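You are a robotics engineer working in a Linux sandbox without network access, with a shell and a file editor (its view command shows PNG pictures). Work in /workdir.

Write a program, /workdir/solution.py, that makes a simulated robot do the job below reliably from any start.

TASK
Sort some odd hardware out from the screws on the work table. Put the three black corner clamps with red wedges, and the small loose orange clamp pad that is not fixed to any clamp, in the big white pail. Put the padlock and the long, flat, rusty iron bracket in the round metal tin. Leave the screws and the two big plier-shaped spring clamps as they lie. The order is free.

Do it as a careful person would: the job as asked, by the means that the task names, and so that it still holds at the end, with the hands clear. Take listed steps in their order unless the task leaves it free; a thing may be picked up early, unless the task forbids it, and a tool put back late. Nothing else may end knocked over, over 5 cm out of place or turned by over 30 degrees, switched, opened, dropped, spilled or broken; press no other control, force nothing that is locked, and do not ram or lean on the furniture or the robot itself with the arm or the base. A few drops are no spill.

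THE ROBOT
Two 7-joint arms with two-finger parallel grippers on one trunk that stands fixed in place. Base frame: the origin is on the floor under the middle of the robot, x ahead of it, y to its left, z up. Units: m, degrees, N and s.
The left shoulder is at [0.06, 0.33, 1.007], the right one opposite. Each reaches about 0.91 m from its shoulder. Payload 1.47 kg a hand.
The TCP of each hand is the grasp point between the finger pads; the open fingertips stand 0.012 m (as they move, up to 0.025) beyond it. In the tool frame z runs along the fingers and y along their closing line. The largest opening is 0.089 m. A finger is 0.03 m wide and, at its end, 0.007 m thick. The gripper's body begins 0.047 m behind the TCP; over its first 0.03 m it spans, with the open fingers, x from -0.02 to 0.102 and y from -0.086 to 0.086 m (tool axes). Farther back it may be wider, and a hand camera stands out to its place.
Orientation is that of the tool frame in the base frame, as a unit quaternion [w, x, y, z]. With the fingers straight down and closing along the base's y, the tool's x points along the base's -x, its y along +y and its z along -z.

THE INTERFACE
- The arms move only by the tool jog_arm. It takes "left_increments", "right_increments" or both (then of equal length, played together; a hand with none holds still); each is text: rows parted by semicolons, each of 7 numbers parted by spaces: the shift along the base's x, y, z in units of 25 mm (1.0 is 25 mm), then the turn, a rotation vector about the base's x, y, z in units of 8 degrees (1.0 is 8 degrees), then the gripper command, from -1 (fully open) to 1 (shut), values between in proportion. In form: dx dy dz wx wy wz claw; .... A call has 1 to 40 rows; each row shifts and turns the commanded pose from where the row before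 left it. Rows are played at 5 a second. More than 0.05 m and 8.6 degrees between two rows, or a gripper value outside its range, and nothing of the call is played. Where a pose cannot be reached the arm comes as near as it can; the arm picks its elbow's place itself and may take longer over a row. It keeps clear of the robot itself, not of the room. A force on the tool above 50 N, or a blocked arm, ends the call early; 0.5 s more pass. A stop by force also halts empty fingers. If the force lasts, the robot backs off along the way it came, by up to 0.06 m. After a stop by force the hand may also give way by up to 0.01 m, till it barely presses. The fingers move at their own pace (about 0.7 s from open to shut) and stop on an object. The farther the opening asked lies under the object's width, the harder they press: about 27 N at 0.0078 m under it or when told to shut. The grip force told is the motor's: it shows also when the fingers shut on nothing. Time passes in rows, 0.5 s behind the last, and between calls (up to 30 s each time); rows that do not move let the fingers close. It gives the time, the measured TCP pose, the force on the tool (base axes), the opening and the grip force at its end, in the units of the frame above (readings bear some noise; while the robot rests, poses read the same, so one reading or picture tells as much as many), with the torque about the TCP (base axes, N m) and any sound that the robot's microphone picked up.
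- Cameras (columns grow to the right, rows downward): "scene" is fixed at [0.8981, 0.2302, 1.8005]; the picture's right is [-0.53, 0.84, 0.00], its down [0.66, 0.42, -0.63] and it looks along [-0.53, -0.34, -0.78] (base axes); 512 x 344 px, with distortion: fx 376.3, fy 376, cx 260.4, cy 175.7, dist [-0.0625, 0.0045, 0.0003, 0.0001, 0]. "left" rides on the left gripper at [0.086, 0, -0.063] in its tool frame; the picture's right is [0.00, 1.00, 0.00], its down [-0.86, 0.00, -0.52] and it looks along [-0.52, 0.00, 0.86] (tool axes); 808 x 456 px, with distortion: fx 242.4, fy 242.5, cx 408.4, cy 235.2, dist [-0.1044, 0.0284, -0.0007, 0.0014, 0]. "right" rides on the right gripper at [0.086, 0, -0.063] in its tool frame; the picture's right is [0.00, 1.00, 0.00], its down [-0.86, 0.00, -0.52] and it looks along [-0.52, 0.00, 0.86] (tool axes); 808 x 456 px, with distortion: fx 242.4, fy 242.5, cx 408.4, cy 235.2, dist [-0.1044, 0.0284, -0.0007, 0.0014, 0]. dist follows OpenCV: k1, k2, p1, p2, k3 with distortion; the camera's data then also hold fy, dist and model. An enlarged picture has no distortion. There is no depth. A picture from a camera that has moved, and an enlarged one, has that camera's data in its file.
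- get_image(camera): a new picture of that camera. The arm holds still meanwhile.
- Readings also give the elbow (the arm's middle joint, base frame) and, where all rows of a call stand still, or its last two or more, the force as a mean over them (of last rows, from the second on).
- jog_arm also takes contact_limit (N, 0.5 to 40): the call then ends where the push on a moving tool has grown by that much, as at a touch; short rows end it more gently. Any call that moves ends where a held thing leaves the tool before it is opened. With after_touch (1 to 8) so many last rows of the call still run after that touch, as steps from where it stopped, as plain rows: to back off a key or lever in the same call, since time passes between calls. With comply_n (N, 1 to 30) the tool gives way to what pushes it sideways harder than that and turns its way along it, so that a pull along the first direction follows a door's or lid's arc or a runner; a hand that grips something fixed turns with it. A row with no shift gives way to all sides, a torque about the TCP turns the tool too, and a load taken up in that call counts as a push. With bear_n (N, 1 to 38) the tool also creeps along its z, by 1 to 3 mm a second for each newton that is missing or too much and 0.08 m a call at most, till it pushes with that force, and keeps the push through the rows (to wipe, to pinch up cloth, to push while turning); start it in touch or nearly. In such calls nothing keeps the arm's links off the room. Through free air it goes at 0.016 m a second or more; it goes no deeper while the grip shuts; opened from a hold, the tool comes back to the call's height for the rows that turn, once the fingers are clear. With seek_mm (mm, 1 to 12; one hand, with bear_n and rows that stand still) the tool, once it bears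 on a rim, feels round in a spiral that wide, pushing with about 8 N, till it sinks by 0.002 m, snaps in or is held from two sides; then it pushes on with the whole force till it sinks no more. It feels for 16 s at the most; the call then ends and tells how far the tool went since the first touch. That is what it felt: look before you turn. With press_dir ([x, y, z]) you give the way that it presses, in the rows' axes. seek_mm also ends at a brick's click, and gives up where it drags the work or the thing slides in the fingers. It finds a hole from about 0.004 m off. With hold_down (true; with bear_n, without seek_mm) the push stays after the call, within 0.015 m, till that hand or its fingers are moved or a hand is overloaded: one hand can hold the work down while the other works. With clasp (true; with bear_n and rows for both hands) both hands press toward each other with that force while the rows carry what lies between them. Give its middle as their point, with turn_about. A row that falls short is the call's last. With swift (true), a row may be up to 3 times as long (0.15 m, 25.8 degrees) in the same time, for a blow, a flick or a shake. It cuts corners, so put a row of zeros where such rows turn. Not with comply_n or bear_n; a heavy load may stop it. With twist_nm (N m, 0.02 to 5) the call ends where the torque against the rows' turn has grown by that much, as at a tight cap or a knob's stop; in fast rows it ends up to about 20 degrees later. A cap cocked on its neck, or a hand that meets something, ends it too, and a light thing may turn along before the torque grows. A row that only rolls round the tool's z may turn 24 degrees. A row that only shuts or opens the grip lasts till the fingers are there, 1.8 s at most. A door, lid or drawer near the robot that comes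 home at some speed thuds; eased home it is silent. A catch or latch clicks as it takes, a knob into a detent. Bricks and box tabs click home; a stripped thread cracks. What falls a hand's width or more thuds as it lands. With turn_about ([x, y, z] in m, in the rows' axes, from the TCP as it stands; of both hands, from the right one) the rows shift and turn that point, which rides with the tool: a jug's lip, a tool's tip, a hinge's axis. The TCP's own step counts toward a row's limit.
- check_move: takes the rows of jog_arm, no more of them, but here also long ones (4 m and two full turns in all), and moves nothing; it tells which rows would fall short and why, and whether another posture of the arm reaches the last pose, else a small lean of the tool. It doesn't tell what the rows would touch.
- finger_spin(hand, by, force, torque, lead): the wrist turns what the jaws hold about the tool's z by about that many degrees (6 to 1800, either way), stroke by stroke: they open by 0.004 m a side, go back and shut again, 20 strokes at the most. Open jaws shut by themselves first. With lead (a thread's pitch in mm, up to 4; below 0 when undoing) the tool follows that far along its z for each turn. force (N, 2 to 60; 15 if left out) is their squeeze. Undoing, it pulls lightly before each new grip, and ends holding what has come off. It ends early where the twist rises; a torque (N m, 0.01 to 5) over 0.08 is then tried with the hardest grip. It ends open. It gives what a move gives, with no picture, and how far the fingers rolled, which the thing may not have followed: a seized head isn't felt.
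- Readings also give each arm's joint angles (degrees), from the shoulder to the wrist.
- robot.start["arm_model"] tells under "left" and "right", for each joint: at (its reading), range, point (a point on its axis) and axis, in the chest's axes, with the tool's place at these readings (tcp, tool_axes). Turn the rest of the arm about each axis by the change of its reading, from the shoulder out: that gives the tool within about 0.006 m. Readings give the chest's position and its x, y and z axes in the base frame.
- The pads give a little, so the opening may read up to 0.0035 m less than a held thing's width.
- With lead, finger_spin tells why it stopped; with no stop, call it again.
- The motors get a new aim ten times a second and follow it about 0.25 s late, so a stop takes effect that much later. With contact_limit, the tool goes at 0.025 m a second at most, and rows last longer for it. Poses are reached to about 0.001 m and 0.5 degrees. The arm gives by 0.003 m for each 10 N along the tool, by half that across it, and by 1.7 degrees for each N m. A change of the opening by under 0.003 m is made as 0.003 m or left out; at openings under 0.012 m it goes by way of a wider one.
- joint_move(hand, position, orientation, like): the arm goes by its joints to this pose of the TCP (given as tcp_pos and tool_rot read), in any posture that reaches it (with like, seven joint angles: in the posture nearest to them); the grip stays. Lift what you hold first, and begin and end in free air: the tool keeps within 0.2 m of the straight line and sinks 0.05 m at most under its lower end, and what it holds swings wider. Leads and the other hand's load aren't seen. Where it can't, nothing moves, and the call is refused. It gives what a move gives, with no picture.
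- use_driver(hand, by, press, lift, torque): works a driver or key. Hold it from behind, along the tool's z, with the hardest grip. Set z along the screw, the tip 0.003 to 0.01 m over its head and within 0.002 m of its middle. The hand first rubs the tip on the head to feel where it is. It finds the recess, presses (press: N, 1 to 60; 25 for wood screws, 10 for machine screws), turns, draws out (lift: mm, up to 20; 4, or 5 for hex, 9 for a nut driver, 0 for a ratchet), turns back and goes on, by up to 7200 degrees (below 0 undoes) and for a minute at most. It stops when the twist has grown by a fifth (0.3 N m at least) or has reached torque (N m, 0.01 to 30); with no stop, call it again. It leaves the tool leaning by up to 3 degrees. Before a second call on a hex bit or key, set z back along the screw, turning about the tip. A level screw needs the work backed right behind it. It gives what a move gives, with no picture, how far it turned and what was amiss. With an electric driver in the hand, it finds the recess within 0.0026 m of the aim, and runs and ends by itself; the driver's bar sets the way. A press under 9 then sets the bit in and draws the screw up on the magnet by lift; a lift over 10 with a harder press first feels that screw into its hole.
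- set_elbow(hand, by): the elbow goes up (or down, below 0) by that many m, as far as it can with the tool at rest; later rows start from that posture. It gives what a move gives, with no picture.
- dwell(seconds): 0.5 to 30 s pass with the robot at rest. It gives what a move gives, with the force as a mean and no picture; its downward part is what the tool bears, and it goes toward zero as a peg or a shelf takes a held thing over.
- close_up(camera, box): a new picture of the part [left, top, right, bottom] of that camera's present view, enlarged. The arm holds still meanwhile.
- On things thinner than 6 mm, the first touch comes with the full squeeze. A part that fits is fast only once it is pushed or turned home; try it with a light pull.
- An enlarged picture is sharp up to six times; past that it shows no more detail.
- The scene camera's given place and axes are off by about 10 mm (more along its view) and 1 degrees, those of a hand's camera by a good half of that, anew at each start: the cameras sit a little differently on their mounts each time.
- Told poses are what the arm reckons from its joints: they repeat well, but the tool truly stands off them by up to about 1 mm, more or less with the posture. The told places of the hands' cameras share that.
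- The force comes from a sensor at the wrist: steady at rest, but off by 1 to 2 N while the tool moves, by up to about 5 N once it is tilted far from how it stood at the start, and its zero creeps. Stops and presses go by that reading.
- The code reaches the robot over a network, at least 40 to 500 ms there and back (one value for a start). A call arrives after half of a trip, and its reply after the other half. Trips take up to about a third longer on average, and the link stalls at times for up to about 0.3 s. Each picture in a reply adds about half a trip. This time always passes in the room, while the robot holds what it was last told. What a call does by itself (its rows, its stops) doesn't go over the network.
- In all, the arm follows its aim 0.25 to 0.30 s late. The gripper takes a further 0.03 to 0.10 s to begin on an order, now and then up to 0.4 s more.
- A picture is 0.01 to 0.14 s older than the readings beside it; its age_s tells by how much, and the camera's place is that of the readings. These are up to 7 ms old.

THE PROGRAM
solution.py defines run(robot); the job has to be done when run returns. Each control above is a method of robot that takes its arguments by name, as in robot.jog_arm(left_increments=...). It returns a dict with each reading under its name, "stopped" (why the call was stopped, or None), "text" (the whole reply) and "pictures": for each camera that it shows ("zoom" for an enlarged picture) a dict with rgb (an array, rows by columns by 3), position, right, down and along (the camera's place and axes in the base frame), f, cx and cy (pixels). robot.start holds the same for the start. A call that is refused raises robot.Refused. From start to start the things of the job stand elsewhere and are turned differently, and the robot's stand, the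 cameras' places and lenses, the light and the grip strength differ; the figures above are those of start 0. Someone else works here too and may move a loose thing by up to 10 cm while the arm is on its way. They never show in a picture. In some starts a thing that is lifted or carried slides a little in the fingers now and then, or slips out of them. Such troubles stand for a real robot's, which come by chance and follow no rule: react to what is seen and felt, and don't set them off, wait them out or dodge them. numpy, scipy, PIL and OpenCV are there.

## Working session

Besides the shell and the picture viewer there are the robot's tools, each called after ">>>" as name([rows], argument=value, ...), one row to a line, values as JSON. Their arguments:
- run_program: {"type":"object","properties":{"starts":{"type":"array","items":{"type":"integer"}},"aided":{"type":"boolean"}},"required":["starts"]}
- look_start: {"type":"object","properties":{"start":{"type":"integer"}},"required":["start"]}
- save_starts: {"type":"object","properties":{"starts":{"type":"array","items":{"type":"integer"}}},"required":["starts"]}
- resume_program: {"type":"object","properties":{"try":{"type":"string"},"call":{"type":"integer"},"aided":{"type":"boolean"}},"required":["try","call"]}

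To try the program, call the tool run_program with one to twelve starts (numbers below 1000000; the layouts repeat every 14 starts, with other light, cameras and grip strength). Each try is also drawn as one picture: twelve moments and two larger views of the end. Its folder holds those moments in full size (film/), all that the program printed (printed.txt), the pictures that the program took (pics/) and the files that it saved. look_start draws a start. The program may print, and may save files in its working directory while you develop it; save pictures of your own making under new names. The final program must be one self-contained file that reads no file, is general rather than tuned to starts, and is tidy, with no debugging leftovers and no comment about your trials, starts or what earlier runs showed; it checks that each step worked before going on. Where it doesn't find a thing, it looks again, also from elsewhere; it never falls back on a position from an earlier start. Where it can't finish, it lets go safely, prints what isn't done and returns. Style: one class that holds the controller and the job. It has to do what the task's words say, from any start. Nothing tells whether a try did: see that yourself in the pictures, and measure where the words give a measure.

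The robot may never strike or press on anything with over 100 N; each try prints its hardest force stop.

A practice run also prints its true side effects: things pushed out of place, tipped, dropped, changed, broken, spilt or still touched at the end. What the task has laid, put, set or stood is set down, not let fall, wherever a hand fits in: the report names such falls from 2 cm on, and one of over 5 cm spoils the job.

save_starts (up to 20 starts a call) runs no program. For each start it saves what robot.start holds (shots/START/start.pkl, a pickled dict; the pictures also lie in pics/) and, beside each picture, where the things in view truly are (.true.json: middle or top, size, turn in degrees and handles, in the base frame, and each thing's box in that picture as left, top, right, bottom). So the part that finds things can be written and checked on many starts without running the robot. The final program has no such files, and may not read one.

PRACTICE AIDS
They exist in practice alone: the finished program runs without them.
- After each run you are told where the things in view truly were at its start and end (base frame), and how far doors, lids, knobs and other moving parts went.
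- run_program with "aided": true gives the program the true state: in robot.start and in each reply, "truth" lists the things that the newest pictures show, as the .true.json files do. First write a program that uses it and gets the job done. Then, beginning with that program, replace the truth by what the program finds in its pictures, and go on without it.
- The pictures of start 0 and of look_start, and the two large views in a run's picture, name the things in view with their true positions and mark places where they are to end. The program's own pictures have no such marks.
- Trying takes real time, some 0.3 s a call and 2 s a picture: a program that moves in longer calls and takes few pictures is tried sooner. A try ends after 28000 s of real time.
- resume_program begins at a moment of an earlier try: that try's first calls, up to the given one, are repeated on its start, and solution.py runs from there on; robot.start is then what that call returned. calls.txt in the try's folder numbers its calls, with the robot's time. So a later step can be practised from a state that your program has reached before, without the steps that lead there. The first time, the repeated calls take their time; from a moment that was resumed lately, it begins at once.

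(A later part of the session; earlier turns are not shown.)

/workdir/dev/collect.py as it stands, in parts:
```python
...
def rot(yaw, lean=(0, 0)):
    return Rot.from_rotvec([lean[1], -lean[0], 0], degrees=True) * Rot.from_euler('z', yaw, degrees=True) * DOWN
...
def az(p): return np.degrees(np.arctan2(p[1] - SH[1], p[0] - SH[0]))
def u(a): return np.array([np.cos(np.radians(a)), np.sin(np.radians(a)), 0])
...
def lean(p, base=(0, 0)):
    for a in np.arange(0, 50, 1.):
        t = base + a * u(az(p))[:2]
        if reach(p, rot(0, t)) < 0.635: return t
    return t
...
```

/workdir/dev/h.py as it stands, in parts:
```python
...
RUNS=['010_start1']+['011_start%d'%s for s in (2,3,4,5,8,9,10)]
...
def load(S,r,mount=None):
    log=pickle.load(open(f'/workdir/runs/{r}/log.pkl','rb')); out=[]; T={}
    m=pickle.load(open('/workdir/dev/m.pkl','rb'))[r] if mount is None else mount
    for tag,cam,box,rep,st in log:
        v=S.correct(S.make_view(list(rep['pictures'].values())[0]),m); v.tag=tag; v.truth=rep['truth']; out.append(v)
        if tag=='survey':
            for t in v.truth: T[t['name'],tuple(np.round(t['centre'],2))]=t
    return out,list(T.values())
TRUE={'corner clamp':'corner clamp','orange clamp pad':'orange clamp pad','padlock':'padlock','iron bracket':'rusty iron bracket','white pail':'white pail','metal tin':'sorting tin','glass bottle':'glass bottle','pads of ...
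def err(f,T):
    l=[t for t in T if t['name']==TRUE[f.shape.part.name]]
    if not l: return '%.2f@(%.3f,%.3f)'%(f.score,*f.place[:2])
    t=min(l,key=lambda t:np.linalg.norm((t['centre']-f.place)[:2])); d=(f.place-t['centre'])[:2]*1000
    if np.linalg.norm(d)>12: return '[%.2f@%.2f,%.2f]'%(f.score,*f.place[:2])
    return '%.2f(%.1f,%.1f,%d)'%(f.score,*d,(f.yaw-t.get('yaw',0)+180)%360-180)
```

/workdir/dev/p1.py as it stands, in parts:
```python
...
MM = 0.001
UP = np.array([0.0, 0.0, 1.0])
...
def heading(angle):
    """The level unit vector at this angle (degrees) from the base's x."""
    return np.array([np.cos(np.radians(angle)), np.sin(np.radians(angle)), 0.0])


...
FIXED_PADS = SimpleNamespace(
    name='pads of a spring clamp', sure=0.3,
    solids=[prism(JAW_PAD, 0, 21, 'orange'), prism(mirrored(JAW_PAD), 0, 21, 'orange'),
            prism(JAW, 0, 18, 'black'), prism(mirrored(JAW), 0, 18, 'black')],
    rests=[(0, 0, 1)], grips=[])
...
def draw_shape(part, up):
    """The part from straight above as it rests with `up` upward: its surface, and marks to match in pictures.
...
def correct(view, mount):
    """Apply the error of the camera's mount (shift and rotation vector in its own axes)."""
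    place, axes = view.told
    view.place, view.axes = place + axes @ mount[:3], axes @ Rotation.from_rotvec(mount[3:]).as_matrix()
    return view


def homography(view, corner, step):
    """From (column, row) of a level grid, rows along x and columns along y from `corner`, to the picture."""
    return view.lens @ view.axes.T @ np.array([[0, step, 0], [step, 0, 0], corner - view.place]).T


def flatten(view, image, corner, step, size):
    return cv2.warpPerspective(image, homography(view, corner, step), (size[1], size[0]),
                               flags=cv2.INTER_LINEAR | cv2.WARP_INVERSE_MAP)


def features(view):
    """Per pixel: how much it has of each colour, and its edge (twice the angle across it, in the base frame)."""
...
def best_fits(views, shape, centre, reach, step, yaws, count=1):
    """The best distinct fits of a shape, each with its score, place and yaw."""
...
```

```bash
cd /workdir && cat >> dev/p1.py <<'E'


def refine(views, fit, reach=0.003, turn=6):
    return best_fits(views, fit.shape, fit.place, reach, 0.5 * MM, fit.yaw + np.arange(-turn, turn + 1.0))[0]


def raised_points(views, table):
    """Points above the table, by stereo along the edges of the last view."""
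    *others, main = views
    for view in views:
        features(view)
    size, levels = main.rgb.shape[1::-1], np.arange(-4, 64, 1.5) * MM

    def detail(view):
        return view.log - cv2.GaussianBlur(view.log, (0, 0), 4)

    details, own, costs = [detail(view) for view in others], detail(main), []
    for level in levels:
        back = np.linalg.inv(homography(main, (table + level) * UP, 1.0))
        misses = [np.minimum(np.abs(own - cv2.warpPerspective(
            image, homography(view, (table + level) * UP, 1.0) @ back, size,
            flags=cv2.INTER_LINEAR | cv2.WARP_INVERSE_MAP)) @ np.full(3, 1 / 3, 'f4'), 0.12) for view, image in zip(others, details)]
        costs.append(cv2.GaussianBlur(sum(misses), (0, 0), 2.5)[::2, ::2])
    costs = np.array(costs)
    best, least = costs.argmin(0), costs.min(0)
    rival = np.where(np.abs(np.arange(len(levels))[:, None, None] - best) > 3, costs, np.inf).min(0)
    rows, columns = np.nonzero((least < 0.8 * rival) & (main.sharp[::2, ::2] > 0.15) & (levels[best] > 2.5 * MM))
    rays = np.stack([2 * columns, 2 * rows, np.ones(len(rows))], -1) @ (main.axes @ np.linalg.inv(main.lens)).T
    heights = table + levels[best[rows, columns]]
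    points = main.place + rays * ((heights - main.place[2]) / rays[:, 2])[:, None]
    return points[cKDTree(points).query_ball_point(points, 3 * MM, return_length=True) >= 6]
E
cat > dev/t9.py <<'E'
from h import *
import p1 as S
parts=(S.CLAMP,S.PAD,S.PADLOCK,S.BRACKET)
shapes={p.name:[S.draw_shape(p,u) for u in p.rests] for p in parts+(S.FIXED_PADS,)}
ims=[]
for p in parts:
  print(p.name)
  for r in RUNS:
    V,T=load(S,r); V=[v for v in V if v.tag==TRUE[p.name]]
    for tt in [t for t in T if t['name']==TRUE[p.name]][:3 if r==RUNS[0] else 1]:
        t=time.time(); c=np.array([*tt['centre'][:2],0.8])+[0.004,-0.003,0]
        F=[S.best_fits(V,s,c,0.02,0.0015,np.arange(0,360,6 if p is S.BRACKET else 10))[0] for s in shapes[p.name]+(shapes[S.FIXED_PADS.name] if p is S.PAD else [])]
        G=[S.refine(V,f) for f in F]
        if p is S.BRACKET: F[0].yaw+=180; F[0].place=F[0].place+0.004*S.heading(F[0].yaw+90); G.append(S.refine(V,F[0]))
        print(err(G[0],T),np.array([f.score for f in F]),np.array([f.score for f in G]),'%.1f'%(time.time()-t))
    if r in RUNS[:4] and p in (S.CLAMP,) or r in RUNS[2:3] and p in (S.PADLOCK,S.BRACKET):
        t=time.time(); P=S.raised_points(V,0.8); print(len(P),time.time()-t)
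        o=np.array([V[2].place[0]-0.11,V[2].place[1]-0.2,0.82]); im=S.flatten(V[2],V[2].rgb,o,0.0005,(440,800))//2
        col=cv2.applyColorMap(np.clip((P[:,2]-0.8)/0.05*255,0,255).astype('u1')[:,None],cv2.COLORMAP_JET)[:,0,::-1]
        for q,k in zip(((P-o)/0.0005).astype(int),col): cv2.circle(im,(int(q[1]),int(q[0])),1,k.tolist(),-1)
        ims.append(im)
cv2.imwrite('pics/a.png',np.vstack([np.hstack(ims[i:i+2]) for i in (0,2,4)])[...,::-1])
E
python3 dev/t9.py
```

```text
corner clamp
0.48(-1.5,-0.5,0) [0.37  0.196 0.221 0.21  0.282 0.311 0.182] [0.48  0.265 0.25  0.235 0.321 0.348 0.207] 1.4
0.57(-2.0,-0.5,0) [0.444 0.236 0.226 0.208 0.299 0.32  0.142] [0.565 0.359 0.259 0.235 0.35  0.364 0.17 ] 1.4
0.51(-2.0,0.5,0) [0.443 0.278 0.237 0.231 0.285 0.327 0.118] [0.515 0.351 0.287 0.25  0.322 0.359 0.173] 1.1
9856 0.34380650520324707
0.51(1.0,-1.0,-1) [0.411 0.223 0.225 0.21  0.289 0.316 0.188] [0.509 0.282 0.244 0.225 0.33  0.355 0.22 ] 1.2
9324 0.36041259765625
0.51(-1.5,-1.0,-1) [0.396 0.225 0.214 0.209 0.293 0.319 0.201] [0.513 0.33  0.24  0.229 0.349 0.366 0.22 ] 1.2
3408 0.3133411407470703
0.49(-1.0,-1.0,-2) [0.396 0.22  0.214 0.208 0.287 0.316 0.186] [0.491 0.282 0.237 0.226 0.324 0.352 0.209] 1.2
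7862 0.33973050117492676
0.50(-1.0,0.5,-1) [0.401 0.224 0.222 0.214 0.29  0.317 0.195] [0.501 0.281 0.253 0.242 0.333 0.354 0.239] 1.3
0.47(-0.0,-0.0,-1) [0.387 0.199 0.224 0.21  0.285 0.304 0.185] [0.471 0.251 0.24  0.232 0.311 0.34  0.219] 1.3
0.50(0.5,-2.5,-2) [0.39  0.217 0.229 0.209 0.288 0.317 0.191] [0.495 0.277 0.25  0.223 0.33  0.363 0.214] 1.2
0.46(-0.0,-1.0,0) [0.377 0.194 0.222 0.204 0.278 0.309 0.183] [0.461 0.254 0.244 0.225 0.304 0.33  0.206] 1.2
orange clamp pad
0.86(-1.5,0.0,0) [0.67  0.525 0.512 0.516 0.206] [0.859 0.584 0.583 0.6   0.226] 0.4
0.80(0.5,-0.5,-1) [0.638 0.551 0.538 0.479 0.188] [0.796 0.603 0.613 0.536 0.203] 0.4
0.81(-1.0,-0.5,-2) [0.661 0.509 0.524 0.459 0.199] [0.81  0.558 0.609 0.51  0.214] 0.4
0.86(-1.0,-0.5,0) [0.676 0.529 0.522 0.53  0.194] [0.856 0.593 0.588 0.611 0.207] 0.4
0.79(-1.5,0.0,-1) [0.621 0.489 0.483 0.441 0.182] [0.791 0.552 0.557 0.518 0.199] 0.4
0.83(0.0,-0.5,-2) [0.668 0.507 0.518 0.473 0.183] [0.825 0.56  0.6   0.542 0.207] 0.4
0.85(-0.5,-1.5,-1) [0.688 0.547 0.534 0.493 0.19 ] [0.852 0.623 0.622 0.565 0.21 ] 0.4
0.80(-1.0,-1.0,2) [0.644 0.524 0.509 0.497 0.179] [0.804 0.576 0.579 0.556 0.196] 0.4
padlock
0.73(-1.5,0.5,-3) [0.575 0.429 0.143 0.148] [0.726 0.547 0.175 0.183] 0.3
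0.70(0.5,-1.0,-2) [0.559 0.384 0.123 0.103] [0.7   0.45  0.149 0.128] 0.3
0.67(-1.0,1.5,-2) [0.56  0.416 0.164 0.126] [0.674 0.495 0.21  0.137] 0.3
3460 0.31966543197631836
0.71(-2.0,-1.5,-1) [0.604 0.38  0.156 0.111] [0.714 0.457 0.184 0.171] 0.3
0.70(-1.0,2.0,-3) [0.589 0.411 0.151 0.113] [0.704 0.501 0.199 0.186] 0.3
0.69(-0.0,0.5,-3) [0.566 0.393 0.138 0.133] [0.685 0.494 0.18  0.195] 0.3
0.72(0.5,-3.0,-2) [0.581 0.369 0.112 0.124] [0.717 0.477 0.147 0.139] 0.3
0.70(0.5,-1.0,-3) [0.61  0.414 0.148 0.143] [0.7   0.478 0.175 0.178] 0.3
iron bracket
0.83(-1.0,-0.5,0) [0.577 0.536 0.333 0.32 ] [0.833 0.657 0.359 0.349 0.775] 0.6
0.80(1.0,-0.5,0) [0.641 0.564 0.343 0.324] [0.8   0.633 0.368 0.35  0.76 ] 0.6
0.81(-1.0,-1.0,0) [0.672 0.575 0.339 0.327] [0.814 0.665 0.373 0.346 0.776] 0.6
1773 0.32030200958251953
0.83(-1.0,-1.0,0) [0.607 0.568 0.349 0.336] [0.827 0.656 0.385 0.386 0.759] 0.6
0.86(-1.5,0.5,0) [0.685 0.602 0.389 0.333] [0.863 0.698 0.417 0.351 0.806] 0.6
0.75(-0.5,-1.0,0) [0.641 0.547 0.329 0.31 ] [0.75  0.622 0.347 0.342 0.715] 0.6
0.78(0.0,-1.5,-1) [0.599 0.552 0.329 0.331] [0.783 0.614 0.369 0.36  0.73 ] 0.6
0.80(-0.5,-1.0,0) [0.652 0.559 0.324 0.312] [0.804 0.617 0.351 0.346 0.762] 0.6
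```

View /workdir/pics/a.png

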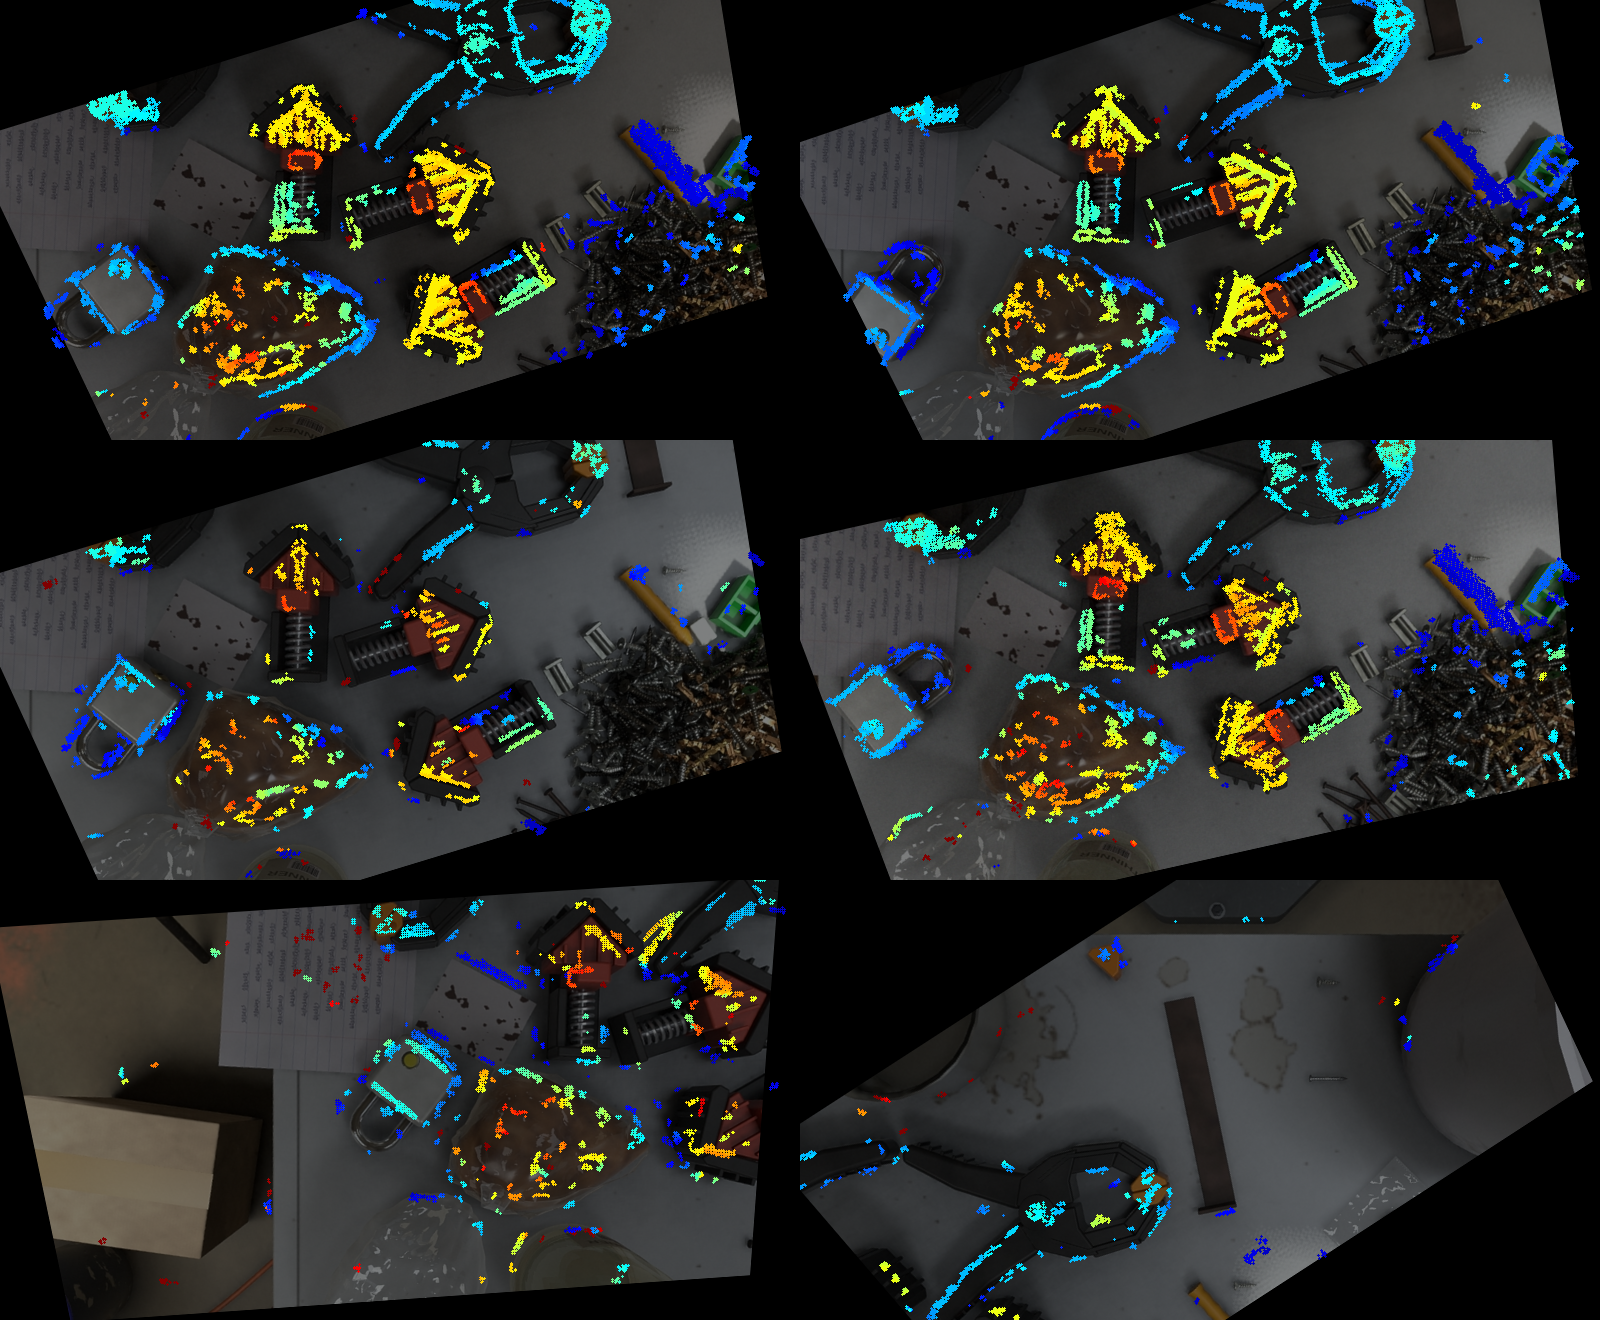

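```bash
cd /workdir && cat >> dev/p1.py <<'E'


def matched_rays(views, centre, reach, step):
    """Spots near the table that two views show: the two views' numbers and the rays in their cameras' axes."""
    size = (2 * np.broadcast_to(reach, 2) / step).astype(int)
    corner = centre - np.append(size / 2 * step, 0)
    sift, found, pairs = cv2.SIFT_create(3000, contrastThreshold=0.02), [], []
    for view in views:
        grey = cv2.cvtColor(flatten(view, view.rgb, corner, step, size), cv2.COLOR_RGB2GRAY)
        inside = cv2.erode(flatten(view, 255 * view.rgb.any(-1).astype('u1'), corner, step, size), np.ones((9, 9)))
        keys = {key.pt: cv2.KeyPoint(*key.pt, key.size, 0, octave=key.octave)
                for key in sift.detect(grey, inside) if key.size < 12}
        keys, looks = sift.compute(grey, list(keys.values()))
        spots = corner + step * np.array([(key.pt[1], key.pt[0], 0) for key in keys]).reshape(-1, 3)
        rays = (spots - view.place) @ view.axes
        found.append((spots, rays / np.linalg.norm(rays, axis=1)[:, None], looks))
    for i, (spots_i, rays_i, looks_i) in enumerate(found):
        for j, (spots_j, rays_j, looks_j) in enumerate(found[:i]):
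            if min(len(spots_i), len(spots_j)) < 2:
                continue
            for best, second in cv2.BFMatcher().knnMatch(looks_i, looks_j, 2):
                a, b = best.queryIdx, best.trainIdx
                if best.distance < 0.7 * second.distance and np.linalg.norm(spots_i[a] - spots_j[b]) < 0.05:
                    pairs.append((i, j, rays_i[a], rays_j[b]))
    return [np.array(column) for column in zip(*pairs)]


def triangulate(views, pairs):
    """By how much (mm) each pair of rays misses, and where they meet."""
    i, j, ray_i, ray_j = pairs
    places, axes = np.array([view.place for view in views]), np.array([view.axes for view in views])
    a, b = np.einsum('nij,nj->ni', axes[i], ray_i), np.einsum('nij,nj->ni', axes[j], ray_j)
    base, normal = places[j] - places[i], np.cross(a, b)
    square = (normal ** 2).sum(1)
    depth = (np.cross(base, b) * normal).sum(1) / square
    return (base * normal).sum(1) / np.sqrt(square) / MM, places[i] + a * depth[:, None]


def robust_fit(residuals, unknowns):
    guess = np.zeros(unknowns)
    for scale in (5, 1, 0.4):
        guess = least_squares(residuals, guess, loss='cauchy', f_scale=scale, x_scale=0.01).x
    residuals(guess)
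    return guess


def align(views, mount, centre):
    """Turn each view a trifle, so that they agree with one another."""
    pairs = matched_rays(views, centre, 0.12, 0.6 * MM)

    def residuals(turns):
        for view, turn in zip(views, turns.reshape(-1, 3)):
            correct(view, mount + np.append(np.zeros(3), turn))
        return np.r_[triangulate(views, pairs)[0], turns / 0.01]

    if pairs:
        a = np.median(np.abs(triangulate(views, pairs)[0]))
        t = robust_fit(residuals, 3 * len(views))
        print(len(pairs[0]), '%.2f %.2f' % (a, np.median(np.abs(triangulate(views, pairs)[0]))), np.degrees(t))
E
cat > dev/t10.py <<'E'
from h import *
import p1 as S
M=pickle.load(open('dev/m.pkl','rb')); ims=[]
for r in RUNS:
  for n in ('corner clamp','padlock','rusty iron bracket','orange clamp pad'):
    V,T=load(S,r); V=[v for v in V if v.tag==n]
    t=time.time(); S.align(V,M[r],np.array([*V[2].place[:2],0.81])); t=time.time()-t
    if r in RUNS[:4] and n=='corner clamp' or r in RUNS[2:3] and n in ('padlock','rusty iron bracket'):
        P=S.raised_points(V,0.8); print(len(P),t)
        o=np.array([V[2].place[0]-0.11,V[2].place[1]-0.2,0.82]); im=S.flatten(V[2],V[2].rgb,o,0.0005,(440,800))//2
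        col=cv2.applyColorMap(np.clip((P[:,2]-0.8)/0.05*255,0,255).astype('u1')[:,None],cv2.COLORMAP_JET)[:,0,::-1]
        for q,k in zip(((P-o)/0.0005).astype(int),col): cv2.circle(im,(int(q[1]),int(q[0])),1,k.tolist(),-1)
        ims.append(im)
cv2.imwrite('pics/a.png',np.vstack([np.hstack(ims[i:i+2]) for i in (0,2,4)])[...,::-1])
E
python3 dev/t10.py
```

```text
271 0.20 0.18 [-0.021  0.093  0.001 -0.001 -0.03  -0.024 -0.052  0.003  0.021]
12247 0.19513940811157227
262 0.22 0.17 [-0.011  0.326  0.037 -0.007 -0.123 -0.053 -0.112  0.111 -0.029]
229 0.14 0.09 [-0.042  0.061  0.03  -0.042  0.062  0.026 -0.026  0.043  0.027]
63 1.93 1.47 [ -0.013   9.524  11.465  -4.706 -15.889   0.045 -11.067  -0.037  -0.001]
251 0.22 0.17 [-0.041  0.018 -0.029 -0.05   0.035  0.02  -0.025  0.045  0.012]
9373 0.16607975959777832
263 0.49 0.13 [ 0.057  0.062  0.069 -0.034 -0.064  0.004 -0.077  0.013  0.02 ]
330 0.20 0.09 [-0.064 -0.063 -0.037 -0.08   0.024 -0.026 -0.024 -0.013 -0.03 ]
142 0.27 0.22 [ 0.007  0.03   0.103 -0.024  0.014 -0.01  -0.032  0.044 -0.027]
271 0.70 0.18 [ 0.173  0.305  0.079  0.085 -0.188 -0.164 -0.026  0.144  0.12 ]
18049 0.17359232902526855
301 0.54 0.12 [ 0.063  0.086  0.01   0.117 -0.119 -0.086 -0.112  0.132  0.045]
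13704 0.1730794906616211
383 0.97 0.07 [ 0.124  0.171  0.33  -0.134 -0.027 -0.098 -0.128  0.176  0.103]
8976 0.14840197563171387
240 0.49 0.06 [ 0.038 -0.02  -0.03  -0.017 -0.033 -0.077 -0.06  -0.     0.03 ]
348 0.36 0.23 [-0.015  0.108  0.011  0.    -0.062  0.049  0.002  0.042  0.046]
12981 0.2094874382019043
340 0.28 0.21 [-0.044  0.186  0.088 -0.029 -0.092  0.028 -0.107  0.081  0.051]
243 0.29 0.18 [-0.023 -0.035 -0.018  0.024 -0.087 -0.024  0.007 -0.079  0.025]
104 0.57 0.35 [ 0.003  0.075  0.051 -0.028 -0.269  0.    -0.024 -0.018 -0.151]
283 0.18 0.17 [ 0.002  0.163  0.035 -0.004  0.102  0.023 -0.004  0.134  0.03 ]
379 0.23 0.12 [-0.026  0.133  0.037  0.01  -0.002 -0.019 -0.056  0.04   0.003]
402 0.27 0.10 [-0.013  0.156  0.079 -0.065  0.046  0.021 -0.113  0.104  0.022]
162 0.26 0.09 [ 0.04   0.034  0.034  0.004  0.006 -0.016 -0.026  0.03  -0.001]
361 0.35 0.18 [ 0.059  0.628  0.185 -0.006  0.104 -0.034 -0.142  0.305  0.058]
373 0.45 0.13 [-0.022  0.026  0.048 -0.059 -0.17  -0.131 -0.111  0.023 -0.037]
372 0.46 0.09 [ 0.021  0.104  0.077 -0.035 -0.178 -0.09  -0.025  0.057  0.049]
210 0.46 0.08 [ 0.006 -0.044 -0.02  -0.037  0.077  0.016 -0.05   0.063  0.052]
322 0.31 0.24 [-0.029  0.065 -0.006 -0.002 -0.163 -0.045 -0.05  -0.051  0.001]
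295 0.25 0.18 [ 0.023  0.15   0.015  0.016 -0.196 -0.063 -0.053 -0.049 -0.006]
251 0.19 0.12 [ 0.048  0.204  0.123  0.052 -0.056 -0.016 -0.052  0.052  0.067]
88 0.41 0.40 [-0.011  1.764  0.159  0.116  0.003 -0.063 -0.372  0.88  -0.069]
360 0.30 0.23 [ 0.005  0.104  0.132  0.015 -0.14   0.012 -0.083  0.021  0.113]
359 0.83 0.19 [-0.07   0.455  0.18   0.05  -0.517 -0.011 -0.382  0.045 -0.   ]
306 0.22 0.13 [-0.02   0.029  0.042  0.007 -0.121 -0.037 -0.036 -0.032  0.005]
68 0.70 0.61 [ 0.     0.033  0.151  0.046 -0.033  0.001 -0.052  0.04  -0.082]
```

View /workdir/pics/a.png

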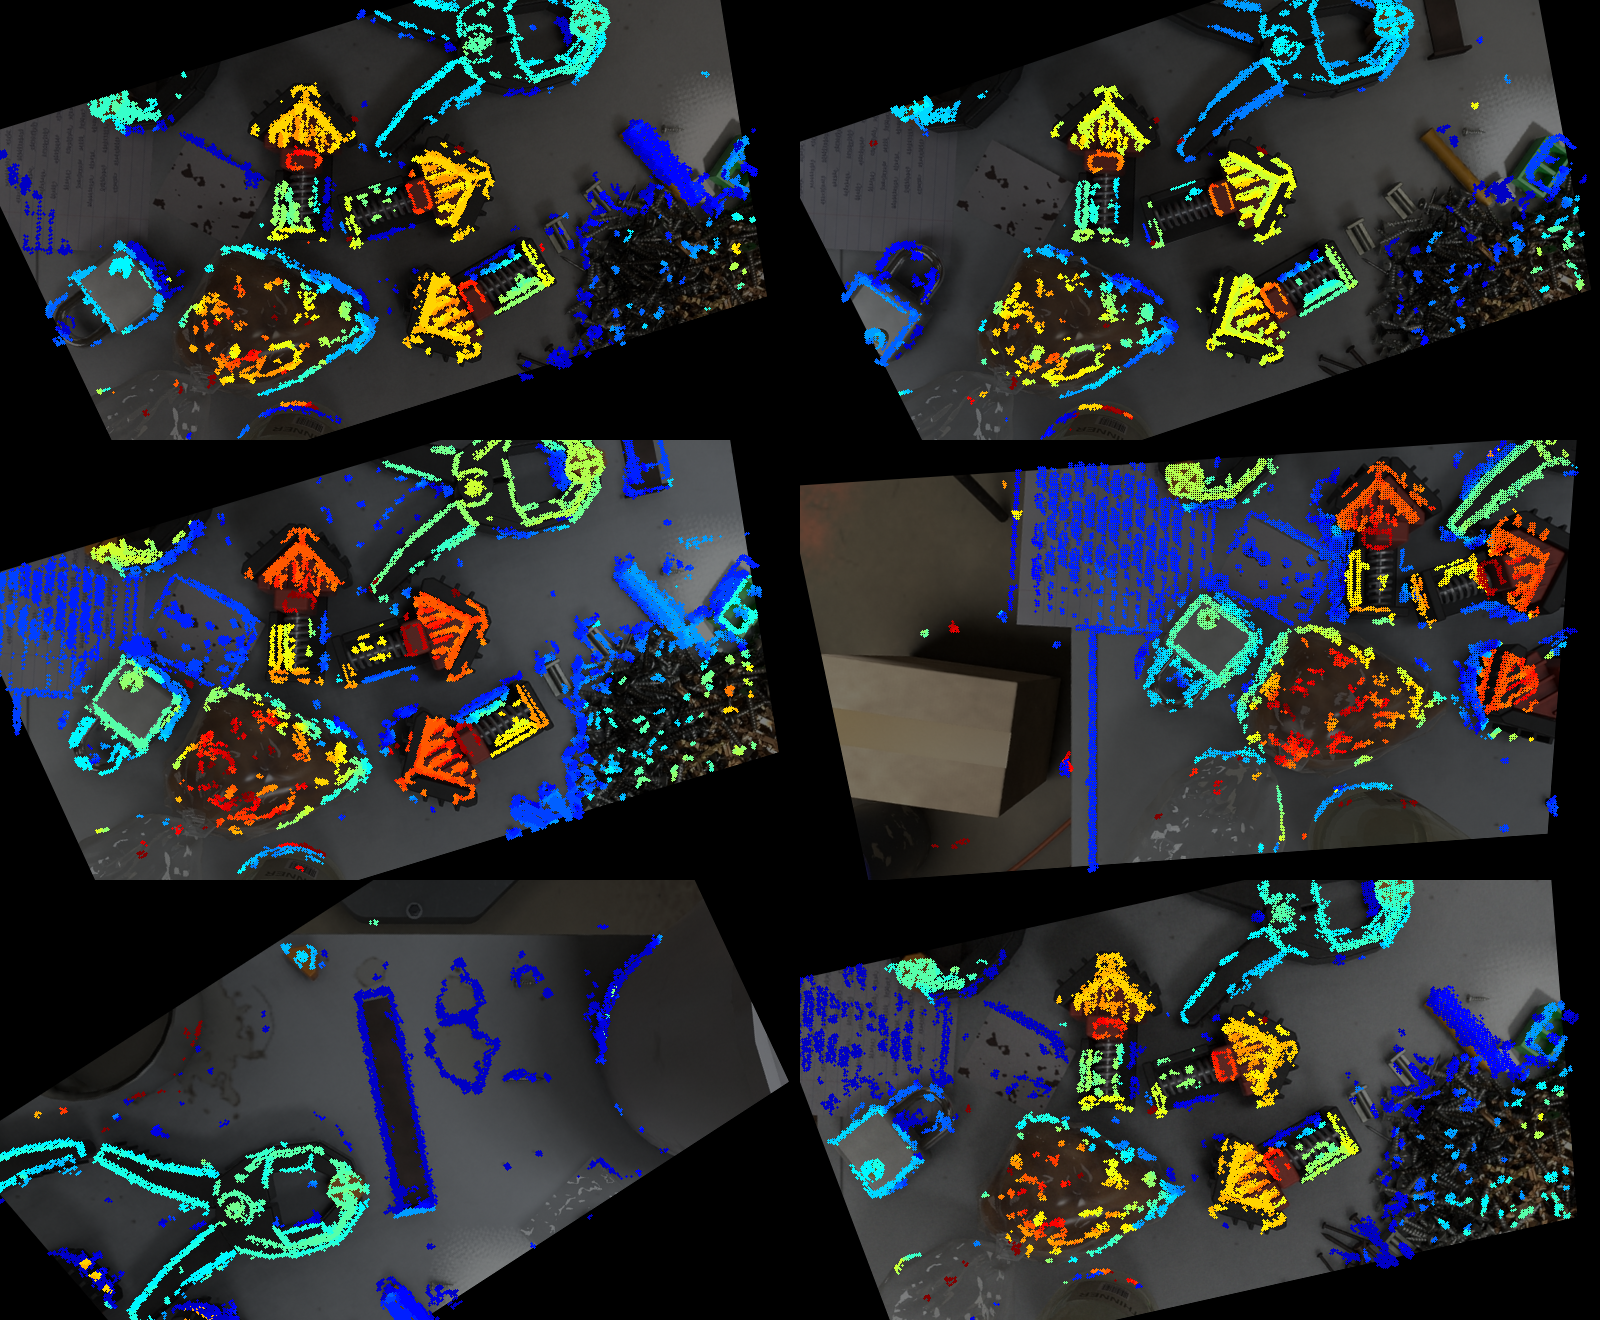

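```bash
cd /workdir && cat > dev/t11.py <<'E'
from h import *
import p1 as S, aided as A
from types import SimpleNamespace as N
from scipy.spatial.transform import Rotation as Rot
from scipy.optimize import least_squares
log=pickle.load(open('runs/009_start0/log.pkl','rb'))
for i in (20,21,22): print(i,log[i][0],[t['centre'] for t in log[i][3]['truth'] if 'bracket' in t['name']])
CA=np.array([[0,1,0],[-0.86,0,-0.52],[-0.52,0,0.86]]).T; CA=Rot.from_matrix(CA).as_matrix()
def cam(c,rel,ln):
    c=np.array(c,float); yaw=A.az(c)+rel; base=-ln*A.u(yaw)[:2]; p=c-A.rot(yaw,base).apply(A.CAM); t=A.lean(p,base)
    return N(told=(c,A.rot(yaw,t).as_matrix()@CA),t=t,tcp=c-A.rot(yaw,t).apply(A.CAM))
rng=np.random.default_rng(0)
def sim(design,n=40):
    V=[cam(*d) for d in design]; out=[]
    for _ in range(n):
        m=np.r_[rng.normal(0,0.004,3),rng.normal(0,0.007,3)]
        P=np.c_[rng.uniform(0.45,0.85,150),rng.uniform(-0.33,0.2,150),np.full(150,0.8)]; R=[]
        for v in V:
            S.correct(v,m+np.r_[rng.normal(0,0.0003,3),rng.normal(0,0.0005,3)]); q=(P-v.place)@v.axes
            ok=(abs(q[:,0]/q[:,2])<1)&(q[:,1]/q[:,2]<0.14)&(q[:,1]/q[:,2]>-1)&(q[:,2]>0); q/=np.linalg.norm(q,axis=1)[:,None]; R.append((ok,q+rng.normal(0,0.0007,q.shape)))
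        pr=[(i,j,R[i][1][k],R[j][1][k]) for i in range(len(V)) for j in range(i) for k in np.flatnonzero(R[i][0]&R[j][0])]
        pr=[np.array(c) for c in zip(*pr)]
        def res(x):
            for v in V: S.correct(v,x)
            return np.r_[S.triangulate(V,pr)[0]/5,x[:3]/0.004,x[3:]/0.007]
        x=least_squares(res,np.zeros(6),x_scale=0.01).x; res(x); z=np.median(S.triangulate(V,pr)[1][:,2])
        e=[z-0.8]
        for c,ln,tg in (((0.6,-0.33,1.18),15,(0.6,-0.33,0.8)),((0.686,-0.33,0.95),0,(0.6,-0.33,0.8))):
            v=S.correct(cam(c,-180,ln),m); q=(tg-v.place)@v.axes; S.correct(v,x); d=v.axes@q; e+=list((v.place+d*(z-v.place[2])/d[2]-tg)[:2])
        out.append(e)
    print(np.std(out,0)*1000,[np.round(v.t).tolist() for v in V],min(v.tcp[2] for v in V).round(3))
old=[((0.48,-0.08,1.29),-50),((0.61,0.00,1.25),-110),((0.50,0.08,1.29),-170),((0.67,-0.14,1.20),-220),((0.58,-0.30,1.28),-265),((0.50,-0.22,1.22),-310)]
sim([(*d,15) for d in old]); sim([(*d,0) for d in old])
sim([(*d,l) for d,l in zip(old,(0,15,30,0,15,0))])
sim([((0.42,-0.12,1.25),-40,0),((0.56,0.02,1.28),-120,0),((0.42,0.04,1.30),-180,35),((0.68,-0.10,1.18),-180,0),((0.50,-0.26,1.22),-190,35),((0.60,-0.32,1.25),-260,0),((0.42,-0.22,1.22),-320,0)])
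sim([((0.42,-0.12,1.25),-40,0),((0.56,0.02,1.28),-110,0),((0.40,0.02,1.30),-180,40),((0.68,-0.10,1.18),-180,0),((0.60,-0.32,1.25),-260,0),((0.42,-0.22,1.22),-320,0)])
E
python3 dev/t11.py
```

```text
20 rusty iron bracket [[0.513, -0.029, 0.806]]
21 pre [[0.513, -0.029, 0.806]]
22 rusty iron bracket [[0.484, -0.007, 0.806]]
[3.581 0.361 0.321 1.33  0.395] [[-3.0, 10.0], [3.0, 18.0], [9.0, 12.0], [14.0, -6.0], [2.0, -15.0], [-7.0, -13.0]] 1.117
[3.516 0.848 0.255 0.797 0.42 ] [[7.0, 3.0], [12.0, 5.0], [2.0, 1.0], [0.0, 0.0], [1.0, 0.0], [0.0, 0.0]] 1.137
[1.352 0.31  0.215 0.762 0.306] [[7.0, 3.0], [3.0, 18.0], [18.0, 24.0], [0.0, 0.0], [2.0, -15.0], [0.0, 0.0]] 1.137
[0.9   0.291 0.234 0.465 0.382] [[0.0, 0.0], [9.0, 5.0], [24.0, 25.0], [0.0, 0.0], [35.0, -1.0], [0.0, 0.0], [0.0, 0.0]] 1.117
[1.971 0.522 0.201 0.625 0.283] [[0.0, 0.0], [11.0, 5.0], [28.0, 29.0], [0.0, 0.0], [0.0, 0.0], [0.0, 0.0]] 1.117
```

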